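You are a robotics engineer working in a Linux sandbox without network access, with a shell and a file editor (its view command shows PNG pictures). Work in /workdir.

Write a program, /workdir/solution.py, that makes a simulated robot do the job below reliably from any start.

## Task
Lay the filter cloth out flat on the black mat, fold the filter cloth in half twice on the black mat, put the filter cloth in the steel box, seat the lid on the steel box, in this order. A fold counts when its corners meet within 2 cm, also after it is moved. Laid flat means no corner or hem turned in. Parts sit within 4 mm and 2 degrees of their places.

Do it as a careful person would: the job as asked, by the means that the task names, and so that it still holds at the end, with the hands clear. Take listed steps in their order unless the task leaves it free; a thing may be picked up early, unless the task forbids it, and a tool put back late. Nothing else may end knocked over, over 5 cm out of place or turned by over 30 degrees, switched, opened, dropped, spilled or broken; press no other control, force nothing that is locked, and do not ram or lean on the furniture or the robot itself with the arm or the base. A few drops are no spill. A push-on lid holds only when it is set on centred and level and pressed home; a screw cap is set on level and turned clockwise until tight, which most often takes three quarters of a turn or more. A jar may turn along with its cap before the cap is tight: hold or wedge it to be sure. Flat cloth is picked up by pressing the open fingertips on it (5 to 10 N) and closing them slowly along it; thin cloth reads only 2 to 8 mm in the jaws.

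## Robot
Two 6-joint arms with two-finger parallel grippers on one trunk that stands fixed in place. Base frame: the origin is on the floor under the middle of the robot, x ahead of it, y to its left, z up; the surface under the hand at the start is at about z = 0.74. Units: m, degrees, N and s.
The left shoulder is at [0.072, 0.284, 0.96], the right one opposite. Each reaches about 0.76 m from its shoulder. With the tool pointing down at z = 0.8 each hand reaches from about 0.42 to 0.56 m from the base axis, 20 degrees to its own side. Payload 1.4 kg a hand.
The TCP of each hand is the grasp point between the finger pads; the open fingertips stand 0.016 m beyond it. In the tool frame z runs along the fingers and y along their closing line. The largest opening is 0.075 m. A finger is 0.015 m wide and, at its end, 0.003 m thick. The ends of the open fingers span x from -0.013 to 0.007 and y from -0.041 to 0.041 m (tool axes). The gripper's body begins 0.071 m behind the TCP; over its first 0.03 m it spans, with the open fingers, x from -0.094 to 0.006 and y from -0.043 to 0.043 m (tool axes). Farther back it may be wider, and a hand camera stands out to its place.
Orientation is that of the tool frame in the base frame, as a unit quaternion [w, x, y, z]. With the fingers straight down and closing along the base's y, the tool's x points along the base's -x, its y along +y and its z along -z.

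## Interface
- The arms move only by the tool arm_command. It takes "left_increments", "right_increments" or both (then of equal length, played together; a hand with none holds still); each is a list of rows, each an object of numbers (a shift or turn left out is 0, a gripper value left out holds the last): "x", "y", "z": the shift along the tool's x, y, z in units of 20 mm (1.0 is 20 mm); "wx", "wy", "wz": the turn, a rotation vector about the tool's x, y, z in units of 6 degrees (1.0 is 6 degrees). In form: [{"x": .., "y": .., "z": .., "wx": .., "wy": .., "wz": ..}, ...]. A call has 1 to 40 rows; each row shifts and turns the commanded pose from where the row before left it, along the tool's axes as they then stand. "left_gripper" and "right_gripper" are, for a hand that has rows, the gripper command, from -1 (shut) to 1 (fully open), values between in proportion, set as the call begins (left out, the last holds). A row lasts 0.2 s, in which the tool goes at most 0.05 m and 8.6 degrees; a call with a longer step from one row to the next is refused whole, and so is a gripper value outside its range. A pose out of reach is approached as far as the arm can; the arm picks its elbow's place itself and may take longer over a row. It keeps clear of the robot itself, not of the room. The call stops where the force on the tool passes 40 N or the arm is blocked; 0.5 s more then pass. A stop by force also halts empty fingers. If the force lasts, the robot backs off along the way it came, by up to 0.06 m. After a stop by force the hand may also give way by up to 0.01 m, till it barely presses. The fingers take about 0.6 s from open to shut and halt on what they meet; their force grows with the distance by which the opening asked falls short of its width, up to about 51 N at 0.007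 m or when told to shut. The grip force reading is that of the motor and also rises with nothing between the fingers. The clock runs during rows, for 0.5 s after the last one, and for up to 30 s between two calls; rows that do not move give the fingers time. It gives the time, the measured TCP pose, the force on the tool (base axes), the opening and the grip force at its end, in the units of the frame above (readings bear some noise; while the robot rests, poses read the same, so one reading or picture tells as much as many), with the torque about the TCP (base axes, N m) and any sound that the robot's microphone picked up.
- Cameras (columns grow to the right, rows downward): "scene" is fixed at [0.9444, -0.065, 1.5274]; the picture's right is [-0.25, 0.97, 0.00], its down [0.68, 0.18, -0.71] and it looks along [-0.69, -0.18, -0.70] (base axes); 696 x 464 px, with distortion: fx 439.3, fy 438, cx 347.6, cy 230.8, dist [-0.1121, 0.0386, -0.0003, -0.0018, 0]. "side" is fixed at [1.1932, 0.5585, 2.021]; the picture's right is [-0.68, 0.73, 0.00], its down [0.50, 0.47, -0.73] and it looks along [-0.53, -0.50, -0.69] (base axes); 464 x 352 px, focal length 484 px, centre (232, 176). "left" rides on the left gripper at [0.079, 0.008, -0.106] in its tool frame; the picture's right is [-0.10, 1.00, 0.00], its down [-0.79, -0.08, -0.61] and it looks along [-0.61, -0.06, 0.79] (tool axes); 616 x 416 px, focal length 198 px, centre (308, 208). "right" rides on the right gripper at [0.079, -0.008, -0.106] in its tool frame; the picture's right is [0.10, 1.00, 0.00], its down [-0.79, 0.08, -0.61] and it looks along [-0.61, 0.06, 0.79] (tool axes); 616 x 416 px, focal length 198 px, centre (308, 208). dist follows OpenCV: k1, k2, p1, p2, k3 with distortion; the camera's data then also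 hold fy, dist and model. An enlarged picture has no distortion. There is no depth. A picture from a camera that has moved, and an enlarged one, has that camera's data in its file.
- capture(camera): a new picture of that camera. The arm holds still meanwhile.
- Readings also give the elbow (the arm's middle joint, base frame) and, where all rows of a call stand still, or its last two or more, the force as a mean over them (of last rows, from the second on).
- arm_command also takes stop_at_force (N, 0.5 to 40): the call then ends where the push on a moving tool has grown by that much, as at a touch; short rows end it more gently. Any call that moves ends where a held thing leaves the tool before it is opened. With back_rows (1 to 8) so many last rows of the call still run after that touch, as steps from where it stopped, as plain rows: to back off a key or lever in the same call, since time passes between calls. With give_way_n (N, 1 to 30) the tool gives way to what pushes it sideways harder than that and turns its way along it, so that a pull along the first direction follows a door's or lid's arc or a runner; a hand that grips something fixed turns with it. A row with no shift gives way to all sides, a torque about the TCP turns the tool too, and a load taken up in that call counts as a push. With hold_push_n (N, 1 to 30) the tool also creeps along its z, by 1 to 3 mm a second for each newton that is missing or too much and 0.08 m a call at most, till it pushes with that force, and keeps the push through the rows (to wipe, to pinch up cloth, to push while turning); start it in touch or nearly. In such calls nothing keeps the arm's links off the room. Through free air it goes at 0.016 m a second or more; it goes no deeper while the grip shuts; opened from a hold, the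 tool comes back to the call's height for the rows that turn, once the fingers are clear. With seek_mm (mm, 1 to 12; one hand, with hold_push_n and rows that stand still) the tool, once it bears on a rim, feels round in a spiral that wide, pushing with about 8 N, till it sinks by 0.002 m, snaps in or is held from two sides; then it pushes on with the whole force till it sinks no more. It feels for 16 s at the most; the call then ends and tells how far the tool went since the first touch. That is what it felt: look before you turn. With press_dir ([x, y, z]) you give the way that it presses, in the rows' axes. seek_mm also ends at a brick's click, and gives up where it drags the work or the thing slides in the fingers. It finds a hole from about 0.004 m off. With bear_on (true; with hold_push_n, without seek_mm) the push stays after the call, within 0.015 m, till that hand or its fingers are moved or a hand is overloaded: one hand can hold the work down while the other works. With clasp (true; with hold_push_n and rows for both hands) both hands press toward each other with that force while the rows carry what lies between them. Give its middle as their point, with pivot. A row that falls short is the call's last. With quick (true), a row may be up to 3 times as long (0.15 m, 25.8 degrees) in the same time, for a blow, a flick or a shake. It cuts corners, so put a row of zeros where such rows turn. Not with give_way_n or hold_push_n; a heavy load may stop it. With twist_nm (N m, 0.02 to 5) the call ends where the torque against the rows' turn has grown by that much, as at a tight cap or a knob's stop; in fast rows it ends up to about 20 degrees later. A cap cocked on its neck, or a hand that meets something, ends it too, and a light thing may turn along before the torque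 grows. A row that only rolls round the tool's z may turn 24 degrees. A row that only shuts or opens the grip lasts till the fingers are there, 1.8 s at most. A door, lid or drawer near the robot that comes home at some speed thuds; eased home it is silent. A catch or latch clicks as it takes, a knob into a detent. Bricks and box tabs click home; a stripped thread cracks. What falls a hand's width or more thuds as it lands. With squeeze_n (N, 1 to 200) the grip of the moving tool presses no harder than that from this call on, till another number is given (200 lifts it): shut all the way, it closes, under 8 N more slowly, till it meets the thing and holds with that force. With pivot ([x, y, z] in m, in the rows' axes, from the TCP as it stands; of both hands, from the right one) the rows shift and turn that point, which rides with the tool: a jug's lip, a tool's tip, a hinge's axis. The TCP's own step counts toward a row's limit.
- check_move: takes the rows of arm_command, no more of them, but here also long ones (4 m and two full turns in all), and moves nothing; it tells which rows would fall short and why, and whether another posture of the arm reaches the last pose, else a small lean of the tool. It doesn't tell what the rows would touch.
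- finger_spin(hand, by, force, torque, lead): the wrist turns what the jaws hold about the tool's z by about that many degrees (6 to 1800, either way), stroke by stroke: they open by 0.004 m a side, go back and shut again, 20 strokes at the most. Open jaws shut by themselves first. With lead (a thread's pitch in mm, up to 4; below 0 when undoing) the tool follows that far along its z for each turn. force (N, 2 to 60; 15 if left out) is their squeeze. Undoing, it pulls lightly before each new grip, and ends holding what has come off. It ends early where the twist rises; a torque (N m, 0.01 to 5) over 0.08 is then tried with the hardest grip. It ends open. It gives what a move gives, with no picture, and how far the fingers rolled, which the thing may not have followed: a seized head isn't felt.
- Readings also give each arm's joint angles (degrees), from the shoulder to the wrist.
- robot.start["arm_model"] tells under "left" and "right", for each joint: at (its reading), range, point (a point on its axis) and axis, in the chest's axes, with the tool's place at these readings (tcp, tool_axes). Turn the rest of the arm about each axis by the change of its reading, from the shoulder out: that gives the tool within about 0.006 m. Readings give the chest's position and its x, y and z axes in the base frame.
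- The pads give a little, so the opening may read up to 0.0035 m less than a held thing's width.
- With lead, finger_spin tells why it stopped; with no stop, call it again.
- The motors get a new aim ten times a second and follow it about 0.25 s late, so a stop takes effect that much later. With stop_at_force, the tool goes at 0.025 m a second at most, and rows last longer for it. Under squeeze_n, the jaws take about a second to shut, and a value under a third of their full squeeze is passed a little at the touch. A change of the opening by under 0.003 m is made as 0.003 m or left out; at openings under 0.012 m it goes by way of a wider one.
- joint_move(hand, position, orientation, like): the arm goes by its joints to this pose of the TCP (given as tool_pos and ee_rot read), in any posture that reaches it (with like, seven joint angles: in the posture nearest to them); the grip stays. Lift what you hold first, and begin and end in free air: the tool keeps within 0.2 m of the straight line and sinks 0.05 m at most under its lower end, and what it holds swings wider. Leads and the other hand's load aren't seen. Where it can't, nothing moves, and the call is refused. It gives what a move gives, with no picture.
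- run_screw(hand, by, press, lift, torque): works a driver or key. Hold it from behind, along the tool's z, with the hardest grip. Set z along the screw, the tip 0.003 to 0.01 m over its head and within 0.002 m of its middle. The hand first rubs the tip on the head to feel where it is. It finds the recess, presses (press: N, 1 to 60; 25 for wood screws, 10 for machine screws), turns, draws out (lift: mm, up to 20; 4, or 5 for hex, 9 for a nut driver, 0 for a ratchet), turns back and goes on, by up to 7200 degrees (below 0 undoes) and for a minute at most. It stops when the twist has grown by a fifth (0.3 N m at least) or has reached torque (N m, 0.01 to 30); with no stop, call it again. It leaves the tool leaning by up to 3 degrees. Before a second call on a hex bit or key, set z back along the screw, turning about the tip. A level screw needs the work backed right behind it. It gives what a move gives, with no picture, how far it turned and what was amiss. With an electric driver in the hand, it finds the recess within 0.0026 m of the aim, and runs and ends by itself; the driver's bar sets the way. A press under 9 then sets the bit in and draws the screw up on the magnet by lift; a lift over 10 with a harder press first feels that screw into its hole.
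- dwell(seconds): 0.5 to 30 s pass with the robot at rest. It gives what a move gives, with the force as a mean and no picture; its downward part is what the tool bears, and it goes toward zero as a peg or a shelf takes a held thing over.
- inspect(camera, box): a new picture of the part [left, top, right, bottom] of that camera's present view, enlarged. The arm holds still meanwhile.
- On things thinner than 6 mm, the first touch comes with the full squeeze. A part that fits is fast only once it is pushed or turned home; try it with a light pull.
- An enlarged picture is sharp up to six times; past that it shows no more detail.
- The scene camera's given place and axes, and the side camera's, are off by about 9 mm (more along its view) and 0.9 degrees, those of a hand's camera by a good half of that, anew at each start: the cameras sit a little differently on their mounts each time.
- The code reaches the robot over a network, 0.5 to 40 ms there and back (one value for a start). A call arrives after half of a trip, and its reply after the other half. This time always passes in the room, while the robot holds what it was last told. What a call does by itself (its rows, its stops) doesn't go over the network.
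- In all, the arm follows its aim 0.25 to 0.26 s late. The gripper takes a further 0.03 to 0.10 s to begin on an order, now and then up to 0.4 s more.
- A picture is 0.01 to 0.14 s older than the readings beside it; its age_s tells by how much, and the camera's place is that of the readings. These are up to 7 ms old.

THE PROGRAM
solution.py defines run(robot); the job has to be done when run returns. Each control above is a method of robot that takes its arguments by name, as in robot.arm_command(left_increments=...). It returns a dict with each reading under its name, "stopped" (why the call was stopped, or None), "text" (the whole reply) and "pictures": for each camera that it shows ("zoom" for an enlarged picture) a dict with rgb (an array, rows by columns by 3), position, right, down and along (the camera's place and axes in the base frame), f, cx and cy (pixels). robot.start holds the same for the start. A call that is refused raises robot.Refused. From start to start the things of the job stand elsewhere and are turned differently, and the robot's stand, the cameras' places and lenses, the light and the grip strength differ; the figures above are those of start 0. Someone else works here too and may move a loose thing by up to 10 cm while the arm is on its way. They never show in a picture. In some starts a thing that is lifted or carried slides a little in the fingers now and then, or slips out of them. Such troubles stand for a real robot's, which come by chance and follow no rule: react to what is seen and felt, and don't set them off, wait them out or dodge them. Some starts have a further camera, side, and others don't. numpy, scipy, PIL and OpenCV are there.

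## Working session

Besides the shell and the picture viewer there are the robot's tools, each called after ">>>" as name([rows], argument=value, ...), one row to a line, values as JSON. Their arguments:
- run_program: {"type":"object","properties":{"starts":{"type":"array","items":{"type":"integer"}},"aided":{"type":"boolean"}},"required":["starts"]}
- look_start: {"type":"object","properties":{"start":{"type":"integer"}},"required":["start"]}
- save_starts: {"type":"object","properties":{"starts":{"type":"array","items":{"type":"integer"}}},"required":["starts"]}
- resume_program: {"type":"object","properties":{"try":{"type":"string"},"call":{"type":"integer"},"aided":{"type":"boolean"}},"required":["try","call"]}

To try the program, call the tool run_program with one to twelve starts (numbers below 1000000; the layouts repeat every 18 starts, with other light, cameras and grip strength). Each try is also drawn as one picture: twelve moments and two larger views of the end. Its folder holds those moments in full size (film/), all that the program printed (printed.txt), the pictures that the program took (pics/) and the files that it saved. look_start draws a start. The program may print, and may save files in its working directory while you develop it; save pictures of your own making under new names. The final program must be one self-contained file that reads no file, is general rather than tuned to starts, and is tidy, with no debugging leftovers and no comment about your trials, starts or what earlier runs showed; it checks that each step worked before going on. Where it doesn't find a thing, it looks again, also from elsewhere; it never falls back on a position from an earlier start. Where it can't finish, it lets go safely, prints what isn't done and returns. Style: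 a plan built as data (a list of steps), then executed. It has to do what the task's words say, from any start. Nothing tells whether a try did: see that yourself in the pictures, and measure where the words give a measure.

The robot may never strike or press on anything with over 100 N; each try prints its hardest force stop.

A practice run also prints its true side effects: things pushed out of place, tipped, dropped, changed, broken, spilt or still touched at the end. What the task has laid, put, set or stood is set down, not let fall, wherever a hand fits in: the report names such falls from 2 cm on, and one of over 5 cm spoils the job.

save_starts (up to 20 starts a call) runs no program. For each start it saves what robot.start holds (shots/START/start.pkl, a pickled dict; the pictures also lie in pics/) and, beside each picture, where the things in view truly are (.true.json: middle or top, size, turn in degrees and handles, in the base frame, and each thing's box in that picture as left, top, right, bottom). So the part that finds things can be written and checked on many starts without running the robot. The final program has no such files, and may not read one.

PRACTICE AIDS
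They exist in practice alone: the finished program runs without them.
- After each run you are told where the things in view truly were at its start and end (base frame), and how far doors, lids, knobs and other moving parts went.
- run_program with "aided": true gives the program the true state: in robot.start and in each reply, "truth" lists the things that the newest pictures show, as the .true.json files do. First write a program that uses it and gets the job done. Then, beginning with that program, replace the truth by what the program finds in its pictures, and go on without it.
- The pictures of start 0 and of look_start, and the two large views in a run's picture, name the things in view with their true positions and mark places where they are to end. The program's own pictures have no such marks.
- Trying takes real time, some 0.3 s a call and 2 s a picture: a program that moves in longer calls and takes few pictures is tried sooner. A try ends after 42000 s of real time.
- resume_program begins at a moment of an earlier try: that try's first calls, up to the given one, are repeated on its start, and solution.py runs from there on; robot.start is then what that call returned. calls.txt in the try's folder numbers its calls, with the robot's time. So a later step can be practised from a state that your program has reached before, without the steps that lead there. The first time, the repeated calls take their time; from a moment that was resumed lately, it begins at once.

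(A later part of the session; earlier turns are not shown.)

View /workdir/dev/t.png

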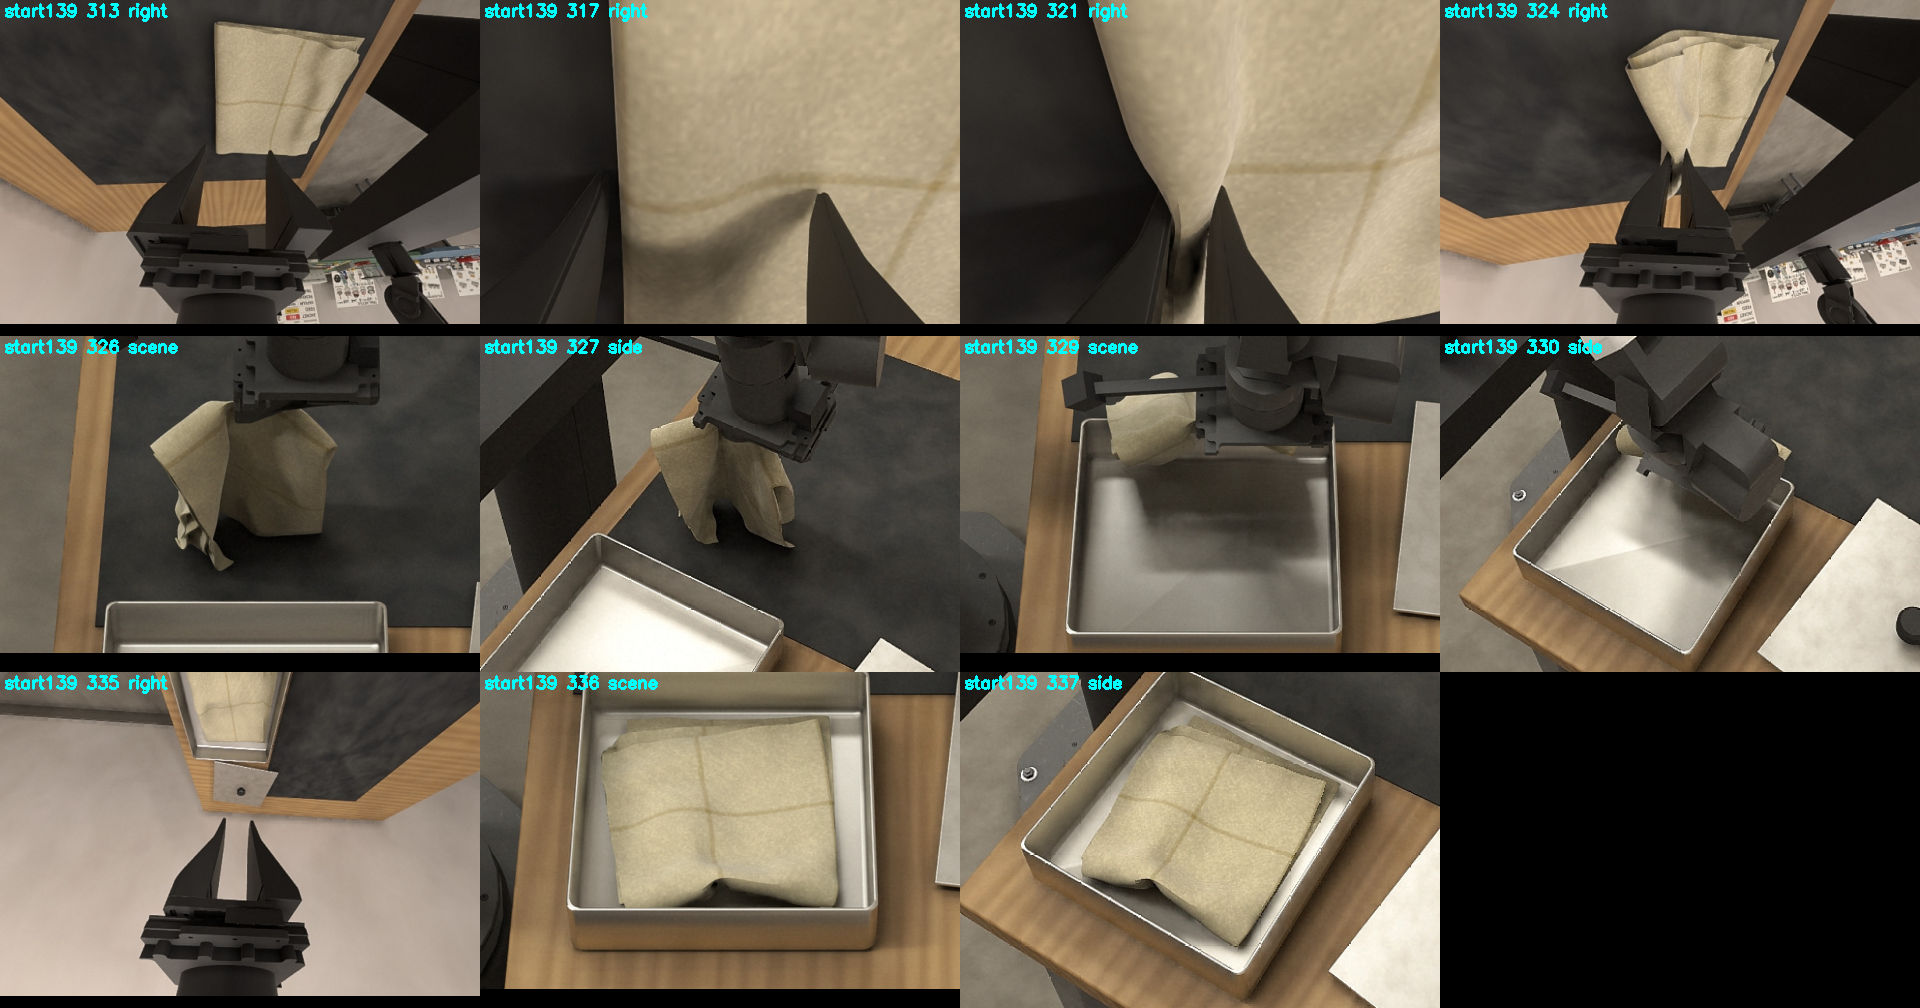

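```bash
cd /workdir && wc -l src/*.py && cat src/i_box.py && diff src/i_box.py dev/src_048/i_box.py | head -150
```

```text
   150 src/a_geometry.py
   173 src/b_pictures.py
   167 src/c_survey.py
   378 src/d_motion.py
    53 src/e_setup.py
   188 src/f_cloth_vision.py
   173 src/f_steel_vision.py
   330 src/g_cloth_hands.py
   461 src/h_cloth_steps.py
    47 src/i_box.py
   228 src/j_lid.py
   104 src/y_job.py
    11 src/z_run.py
  2463 total


# ---------------------------------------------------------------- into the box

FOUR_LAYERS = 0.0029
BOX_LIFTING = ((0.008, 0.03, 5), (0.03, 0.06, 10))
BOX_HANGING = ((0.1, 0.14, 30), (0.16, 0.235, 40), (0.16, 0.27, 20))
BOX_TRAILING = ((0.165, 0.27, 20), (0.15, 0.2, 20), (0.07, 0.135, 25), (0.02, 0.07, 36), (0, 0.025, 36))


def box_cloth(job):
    """Scoop up all layers at the near end of the first fold, hang the cloth so, and trail it along the box's diagonal."""
    rig, box, hand = job.rig, job.box, job.rig.right
    corner = folded_corners(job)[3 if job.hem_side > 0 else 0]
    options = [scoop for scoop in scoop_options(hand, corner, 4, (0,), (0,)) if direction(scoop.facing) @ job.site.ahead > 0]
    if not options:
        raise Failed('the folded cloth is out of reach')
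    scoop = options[0]
    scoop.thinnest = FOUR_LAYERS
    stage_packet(scoop)
    if not take(rig, [scoop], 0.02):
        raise Failed('the folded cloth cannot be taken')
    if not rig.line({hand: scoop.lifting(BOX_LIFTING)}, speed=0.1) or left_behind(rig, scoop, 9):
        lay_back(rig, [scoop])
        raise Failed('a layer was left behind')
    yaw = wrap(box.yaw + np.pi / 4 - heading(scoop.bisector), np.pi / 2)
    way = -direction(heading(scoop.bisector) + yaw)
    aside = left_of(way) * np.sign(left_of(way) @ job.site.ahead)
    route = scoop.lifting(BOX_HANGING)
    for back, height, lean in BOX_TRAILING:
        route.append(hand.reach(at(box.middle + (0.073 - back) * way + 0.005 * aside, height),
                                tipped(way, rad(lean)) @ about_z(yaw) @ scoop.axes, route[-1], np.r_[left_of(way), 0]))
    for part in (slice(0, 4), slice(4, None)):
        if not rig.line({hand: route[part]}, speed=0.14) or hand.width < HOLDING:
            raise Spoilt('the cloth was lost on the way')
        stage_fold(part.start, [scoop])
    let_go(rig, [hand], 0.022)


def boxed(job):
    """Whether the cloth shows in the box's opening, and nowhere outside it."""
    grid = Grid(job.box.middle - 0.2, job.box.middle + 0.2, 0.002)
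    beyond = job.box.outside(grid.xy)
    shown = [grid.draw(view, cloth_pixels(view) & ~view.hidden, MAT_Z + BOX_RIM) > 0.5 for view in job.views]
    inside, outside = ([(cloth & part).sum() * grid.step ** 2 for cloth in shown] for part in (beyond < 0, beyond > 0.005))
    note('boxed', np.array(inside) * 10, np.array(outside) * 10)
    return max(inside) > 0.008 and min(sorted(outside)[-2:]) < 0.0004
5d4
< FOUR_LAYERS = 0.0029
12c11
<     """Scoop up all layers at the near end of the first fold, hang the cloth so, and trail it along the box's diagonal."""
---
>     """Scoop up the four loose corners together, hang the cloth by them, and trail it along the box's diagonal."""
14c13
<     corner = folded_corners(job)[3 if job.hem_side > 0 else 0]
---
>     corner = job.cloth.quad(job.site.ahead)[0 if job.hem_side > 0 else 3]
19,20d17
<     scoop.thinnest = FOUR_LAYERS
<     stage_packet(scoop)
23c20
<     if not rig.line({hand: scoop.lifting(BOX_LIFTING)}, speed=0.1) or left_behind(rig, scoop, 9):
---
>     if not rig.line({hand: scoop.lifting(BOX_LIFTING)}, speed=0.1) or left_behind(rig, scoop, 0.19):
25c22
<         raise Failed('a layer was left behind')
---
>         raise Spoilt('a layer was left behind')
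28d24
<     aside = left_of(way) * np.sign(left_of(way) @ job.site.ahead)
31c27
<         route.append(hand.reach(at(box.middle + (0.073 - back) * way + 0.005 * aside, height),
---
>         route.append(hand.reach(at(box.middle + (0.073 - back) * way, height),
```

```bash
cd /workdir && cat src/g_cloth_hands.py
```

```text
# ---------------------------------------------------------------- handling the cloth

CLOTH_SIDE = 0.318
LAYER = 0.002
SCOOP_OPENINGS = {1: 0.034, 2: 0.04, 4: 0.058}
SCOOP_STEPS = {1: 0.0013, 2: 0.0024, 4: 0.005}
SCOOP_LEADS = {1: 0.0, 2: 0.008, 4: 0.012}
SCOOP_DEPTH = 0.62
JAW_SPEED = 0.026
PRESS_FORCE = 2.0
HOVER = 0.09
HOLDING = 0.0011
DOUBLED = 0.00205


def side_of(hand):
    return 1 if hand.name == 'left' else -1


def upright(hand, tip, facing=None, tilt=0.0):
    """Joint angles for this place with the fingers pointing down as nearly as they can, facing so or as now."""
    way = hand.outward(tip)
    roll = np.clip(hand.q[5] if facing is None else facing - way, JOINT_LOW[5], JOINT_HIGH[5])
    guess = np.r_[hand.joints(tip, grip_axes(way, tilt))[:5], roll]
    return hand.reach(tip, grip_axes(way + roll, tilt, way), guess, np.r_[left_of(direction(way)), 0])


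def watch_pose(hand, xy):
    """A pose high by the shoulder from which the hand's camera sees this place clear of the fingers."""
    way, far = hand.outward(xy), norm(xy - hand.foot[:2])
    tilt = np.clip(np.arctan2(far - 0.13, 0.45) - rad(8), rad(12), rad(45))
    return upright(hand, at(hand.foot[:2] + 0.24 * direction(way), 0.33), way, tilt)


def park_pose(hand):
    """A pose off to the arm's own side, out of the other's way and of the cameras' view."""
    way = hand.outward((0, 0)) / 4 + side_of(hand) * rad(55)
    return upright(hand, at(hand.foot[:2] + 0.27 * direction(way), 0.3), way, rad(20))


def tipped(toward, angle):
    """The turn that tips this level direction downward."""
    return turn(np.r_[left_of(toward), 0] * angle)


class Scoop:
    """A grasp in which one finger holds the cloth down and the other sweeps a corner over the mat up against it."""

    press, aims, margin, narrowest, slide, across, thinnest = 3.0, 2, 0.006, 0.014, 0.85, 0.0, HOLDING

    def __init__(self, hand, xy, bisector, layers, swing, side, least_tilt):
        self.hand, self.bisector, self.layers, self.least_tilt = hand, bisector, layers, least_tilt
        self.opening, self.step, self.lead = SCOOP_OPENINGS[layers], SCOOP_STEPS[layers], SCOOP_LEADS[layers]
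        self.swing = swing
        self.inward = direction(heading(bisector) + self.across + swing)
        self.facing = hand.outward(xy) + wrap(heading(self.inward) + side * np.pi / 2 - hand.outward(xy))
        self.aim_at(xy)

    def aim_at(self, xy):
        """Take this as the place to be grasped, and tilt the fingers until the arm has room to spare there."""
        hand, self.xy = self.hand, xy
        for self.tilt in np.arange(self.least_tilt, rad(49), rad(2)):
            self.place()
            self.axes = grip_axes(self.facing, self.tilt)
            self.q = hand.joints(at(self.middle), self.leaning(0))
            lifted = hand.joints(at(self.pinch, 0.015), self.leaning(1))
            self.possible = hand.can_take(self.q) and joint_room(lifted) > rad(2)
            if self.possible and min(self.q[2], lifted[2]) > ELBOW_SPARE:
                break
        fingers = hand.fingers(self.q, self.opening)
        self.possible = self.possible and all(thing.gaps(fingers).min() > 0.004 for thing in hand.obstacles.values())
        self.balls = hand.balls(self.q)
        self.cost = (self.tilt / rad(30)) ** 2 + (self.swing / rad(25)) ** 2

    def place(self):
        """Set where the open fingers come down, and where they meet."""
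        heel = min(self.tilt / rad(12), 1) * 0.008 * direction(self.facing)
        self.middle = (self.xy + heel + self.inward * (self.opening / 2 - self.margin)
                       + self.opening / 2 * (self.bisector - self.inward * (self.inward @ self.bisector)))
        self.pinch = self.middle + self.opening / 2 * self.inward

    @property
    def home(self):
        """Where the shut jaws put the corner back as it lay."""
        return self.xy + SCOOP_DEPTH * self.opening * self.bisector

    def leaning(self, shut):
        """Axes that keep the outer finger on the mat and the inner one on the cloth when the jaws are so far shut."""
        return tipped(self.inward, -self.step / max((1 - shut) * self.opening, self.narrowest)) @ self.axes

    def pose(self, height, xy=None, shut=0.0):
        drop = self.step * min((1 - shut) * self.opening / self.narrowest, 1)
        tip = at(self.middle if xy is None else xy, height + 0.005 * np.sin(self.tilt) + drop / 2)
        return self.hand.reach(tip, self.leaning(shut), self.q, self.axes[:, 1])

    def sighted(self, view, within):
        """Where a view from close by shows the place to be taken; None if it is not there."""
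        outline = cloth_outline([view])
        if not len(outline.points):
            return None
        corners = [corner.handle for corner in outline.corners if corner.inward @ self.bisector > 0.3]
        places = sorted(corners, key=lambda xy: norm(xy - self.xy)) + [outline.points[outline.nearest(self.xy)]]
        return next((xy for xy in places if norm(xy - self.xy) < within), None)

    def aimed(self, view, within):
        xy = self.sighted(view, within)
        if xy is not None:
            self.aim_at(xy)
        return xy is not None

    def miss(self):
        return self.hand.tip[:2] - self.middle

    def amiss(self, rig):
        return not -0.007 < self.miss() @ self.inward < 0.004 or norm(self.miss()) > 0.008

    def sweeping(self, shares):
        """Joint aims with which the sticking joints slide the fingers to their meeting place, as the jaws shut so far."""
        hand, start = self.hand, self.hand.tip[:2]
        path = np.array([self.pose(-0.003, start + shut * (self.pinch - start), shut) for shut in shares])
        moves, usual = path[-1] - path[0], stiction(hand.q)
        ways = np.where(np.abs(moves) > rad(0.5), np.sign(moves), np.sign(hand.aim - hand.q))
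        pull = hand.bearing(np.r_[self.inward, 0])
        pull = pull * self.lead / norm(hand.pose(hand.q + pull)[0] - hand.tip)
        hand.goal, hand.load = path[-1], hand.load + pull
        return list(path + hand.load + ways * usual * np.where(ways * hand.load < 0, self.slide, 1))

    def lifting(self, stops):
        """Joint angles for stops that are so far inward of the pinch, so high, and point so far toward the cloth."""
        route = [self.hand.q]
        for inward, height, lean in stops:
            route.append(self.hand.reach(at(self.pinch + inward * self.bisector, height),
                                         tipped(self.bisector, -rad(lean)) @ self.axes, route[-1], self.axes[:, 0]))
        return route[1:]

    def hem(self, toward):
        """The heading of the corner's hem that runs more nearly that way."""
        angle = wrap(heading(toward) - heading(self.bisector))
        return heading(toward) - angle + np.copysign(np.pi / 4, angle)

    def carrying(self, hem, yaw, over, bend):
        """Axes that keep a line of this heading level, the cloth yawed, turned over about it and bent at the tips."""
        body = left_of(direction(hem)) * np.sign(left_of(direction(hem)) @ self.bisector)
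        return about_z(yaw) @ tipped(body, over) @ tipped(self.inward, bend - np.pi / 2) @ self.axes


class TipScoop(Scoop):
    """A scoop of a square corner whose tip is turned in."""

    def sighted(self, view, within):
        outline = cloth_outline([view])
        corner = outline.square_corner(outline.nearest(self.xy)) if len(outline.points) > 200 else None
        if corner and corner.doubt < 20 and norm(corner.handle - self.xy) < within:
            return corner.handle
        return super().sighted(view, within)


class EdgeScoop(Scoop):
    """A scoop of a place on the cloth's edge, the bisector standing square to it."""

    def sighted(self, view, within):
        outline = cloth_outline([view])
        xy = outline.crossing(self.xy, self.bisector) if len(outline.points) else None
        return xy if xy is not None and norm(xy - self.xy) < within else None


class Pinch(Scoop):
    """A grasp in which both fingers press on the cloth, either side of the bisector, and gather it up."""

    press, aims, across, inset = 7.0, 1, np.pi / 2, 0.05

    def place(self):
        self.middle = self.pinch = self.xy + self.inset * self.bisector
        self.step = 0.0


class LinePinch(Pinch, EdgeScoop):
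    """A pinch at the end of a printed line."""

    aims, inset = 4, 0.018

    def amiss(self, rig):
        """Whether the fingertips, where they have come down, are off the edge or off the line between them."""
        across, tip = left_of(self.bisector), self.hand.tip
        line = printed_line([rig.glance(self.hand)], tip[:2], self.bisector, (0.0, 0.02), tip[2] - MAT_Z, 0.009)
        note('   line', self.hand.name[0], None if line is None else np.array([(line - self.xy) @ across, (tip[:2] - line) @ across]))
        if line is not None:
            self.xy = self.xy + ((line - self.xy) @ across) * across
            self.place()
        return not -0.007 < self.miss() @ self.bisector < 0.004 or abs(self.miss() @ across) > 0.0015


class Stroke(Scoop):
    """A press on the top layer, from which the fingertips draw it along the bisector."""

    press, aims = 2.0, 1

    def place(self):
        self.middle = self.pinch = self.xy
        self.opening, self.step, self.lead = 0.018, 0.0, 0.0

    def draw(self, rig, length):
        """Aim farther and farther along, until the fingertips have slid so far; then lift them."""
        hand, start, ahead = self.hand, self.hand.tip[:2], length
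        while (left := length - (hand.tip[:2] - start) @ self.bisector) > 0.0015 and ahead < length + 0.03:
            self.pinch, ahead = start + ahead * self.bisector, ahead + max(0.6 * left, 0.002)
            rig.command({hand: list(np.linspace(hand.aim, self.sweeping([0, 1])[-1], 4)[1:])})
            note('   drawn', np.array([(hand.tip[:2] - start) @ self.bisector, (hand.tip[:2] - start) @ left_of(self.bisector), hand.tip[2] - MAT_Z]))
        rig.line({hand: [self.pose(0.04, hand.tip[:2])]}, speed=0.08)


def scoop_options(hand, corner, layers=1, tilts=(0,), swings=(0, 15, -15, 30, -30), kind=Scoop):
    """The scoops of this corner that the hand can make, the easiest first."""
    options = [kind(hand, corner.xy, corner.inward, layers, rad(swing), side, rad(tilt))
               for swing in swings for side in (1, -1) for tilt in tilts]
    return sorted((scoop for scoop in options if scoop.possible), key=lambda scoop: scoop.cost)


def touch_down(rig, scoops):
    """Set the open fingertips on their places, again where they miss."""
    rig.line({s.hand: [s.pose(0.024)] for s in scoops}, rows=3)
    astray, leads = scoops, dict.fromkeys(scoops, 0.0)
    for left in reversed(range(scoops[0].aims)):
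        rig.line({s.hand: [s.pose(0.009, s.middle + leads[s])] for s in astray}, rows=2)
        rig.line({s.hand: [s.pose(-0.003, s.middle + leads[s])] for s in astray}, speed=0.02,
                 loads={s.hand: s.hand.bearing(-s.press * UP) for s in astray})
        note(' miss', *[np.array([s.miss() @ s.bisector, s.miss() @ left_of(s.bisector)]) for s in astray])
        astray = [s for s in astray if s.amiss(rig)]
        if not left or not astray:
            break
        leads = {s: leads[s] - 0.7 * s.miss() for s in astray}
        rig.line({s.hand: [s.pose(0.02, s.middle + leads[s])] for s in astray}, rows=2)


def sweep(rig, scoops):
    """Shut the jaws slowly while each hand follows the place where its fingers are to meet."""
    closed = JAW_SPEED * ROW_TIME * np.arange(max(s.opening for s in scoops) / JAW_SPEED / ROW_TIME + 2)
    aims = {s.hand: s.sweeping(np.minimum(closed / s.opening, 1)) for s in scoops}
    rig.command({hand: list(np.linspace(hand.aim, path[0], 3)[1:]) for hand, path in aims.items()})
    stage_scoop('ready', scoops)
    rig.command({hand: path[1:] for hand, path in aims.items()}, **rig.set_jaws(dict.fromkeys(aims, 0.0)), squeeze_n=30)
    if max(hand.width for hand in aims) > 0.006:
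        rig.rest(0.5)
    note('  swept', *[f'w{s.hand.width * 1e4:.0f} lag {(s.pinch - s.hand.tip[:2]) @ s.inward * 1e3:.0f} z{(s.hand.tip[2] - MAT_Z) * 1e3:.1f}' for s in scoops])
    stage_scoop('shut', scoops)
    for scoop in scoops:
        scoop.pinch = scoop.hand.tip[:2]
    rig.line({s.hand: [s.pose(0.016, s.pinch, 1)] for s in scoops}, speed=0.1)


def take(rig, scoops, within=0.025):
    """Look closely, set the open fingers down and sweep the cloth up; whether all hands hold it."""
    idle = {hand: park_pose(hand) for hand in rig.hands if all(s.hand is not hand for s in scoops) and hand.opening}
    for tried, steeper in enumerate((1.0, 1.4, 0.5)):
        if not rig.travel({s.hand: s.pose(HOVER) for s in scoops} | idle, openings={s.hand: s.opening for s in scoops}):
            return False
        idle = {}
        for scoop in scoops:
            scoop.step *= steeper
            if not scoop.aimed(rig.look(scoop.hand.name), within + 0.01 * tried):
                note('aim failed')
                return False
        touch_down(rig, scoops)
        note(*[f'press {s.hand.name[0]} {(s.xy * 1e3).round()} in {np.degrees(heading(s.inward)):.0f} face {np.degrees(s.facing):.0f} tilt {np.degrees(s.tilt):.0f} z{(s.hand.tip[2] - MAT_Z) * 1e3:.0f} off {s.miss() @ s.bisector * 1e3:.0f},{s.miss() @ left_of(s.bisector) * 1e3:.0f} F{s.hand.force[2]:.0f} step {s.step * 1e3:.1f} |' for s in scoops])
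        stage_scoop('down', scoops)
        sweep(rig, scoops)
        stage_scoop('held', scoops)
        scoops = [s for s in scoops if s.hand.width < s.thinnest]
        if not scoops:
            return True
        rig.line({s.hand: [s.pose(0.008, s.home, 1)] for s in scoops}, speed=0.05)
        let_go(rig, [scoop.hand for scoop in scoops])
    return False


def left_behind(rig, scoop, beyond):
    """Whether a layer sticks out so far beyond the outer finger, now that the hand has lifted the corner."""
    view, (tip, axes) = rig.glance(scoop.hand), scoop.hand.pose()
    outer = -axes[:, 1] * np.sign(scoop.axes[:2, 1] @ scoop.inward)
    edge = largest_patch(cloth_pixels(view))[0][:, ::-1]
    stage_left(scoop, ((view.rays(edge) - unit(tip - view.place)) @ outer).max(initial=0))
    return ((view.rays(edge) - unit(tip - view.place)) @ outer > beyond).sum() > 5


def lay_back(rig, scoops):
    """Put scooped corners back where they lay."""
    rig.line({s.hand: [s.pose(0.035, s.pinch, 1), s.pose(0.01, s.home, 1)] for s in scoops}, speed=0.1)
    let_go(rig, [scoop.hand for scoop in scoops])


def let_go(rig, hands, opening=0.018):
    """Open the fingers a little and draw them back off the cloth."""
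    rig.grip(dict.fromkeys(hands, opening), rows=2)
    routes = {}
    for hand in hands:
        tip, axes = hand.pose()
        routes[hand] = [hand.reach(tip - back * axes[:, 2] + up * UP, axes, hand.q)
                        for back, up in ((0.024, 0.006), (0.04, 0.03))]
    rig.line(routes, speed=0.12)


def pinch_anywhere(rig, outline):
    """Pinch the cloth up where it is deepest and a hand gets at it; that hand, or None."""
    depth = cv2.distanceTransform(np.uint8(outline.mask), cv2.DIST_L2, 3)[::12, ::12]
    cells = np.argwhere(depth > 8)
    for xy in TABLE_GRID.place(12 * cells[np.argsort(-depth[tuple(cells.T)])])[:80]:
        hand = min(rig.hands, key=lambda hand: norm(xy - hand.foot[:2]))
        low, high = (upright(hand, at(xy, height), hand.outward(xy)) for height in (0.002, 0.12))
        clear = all(thing.gaps(hand.fingers(low, 0.04)).min() > 0.006 for thing in rig.obstacles.values())
        if clear and not rig.obstacles['lid'].outside(xy) < 0 and norm(hand.pose(low)[0] - at(xy)) < 0.006:
            rig.travel({hand: high, rig.other(hand): park_pose(rig.other(hand))}, openings={hand: 0.04})
            rig.line({hand: [upright(hand, at(xy, 0.03))]}, speed=0.12)
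            rig.line({hand: [low]}, speed=0.03, loads={hand: hand.bearing(-PRESS_FORCE * UP, low)})
            rig.grip({hand: 0.0}, rows=9, squeeze_n=30)
            rig.line({hand: [high]}, speed=0.12)
            return hand if hand.width > HOLDING else None
    return None


def put_down(rig):
    """Lower whatever the hands still hold to just over the mat, and let it go."""
    for hand in rig.hands:
        if hand.opening == 0 and hand.width > HOLDING and hand.tip[2] > MAT_Z + 0.04:
            side = side_of(hand)
            place = np.clip(hand.tip[:2] * [1, side], [-0.12, 0.08], [0.05, 0.14]) * [1, side]
            rig.line({hand: [upright(hand, at(place, 0.015))]}, speed=0.15)
        if hand.opening == 0:
            let_go(rig, [hand], 0.03)
```

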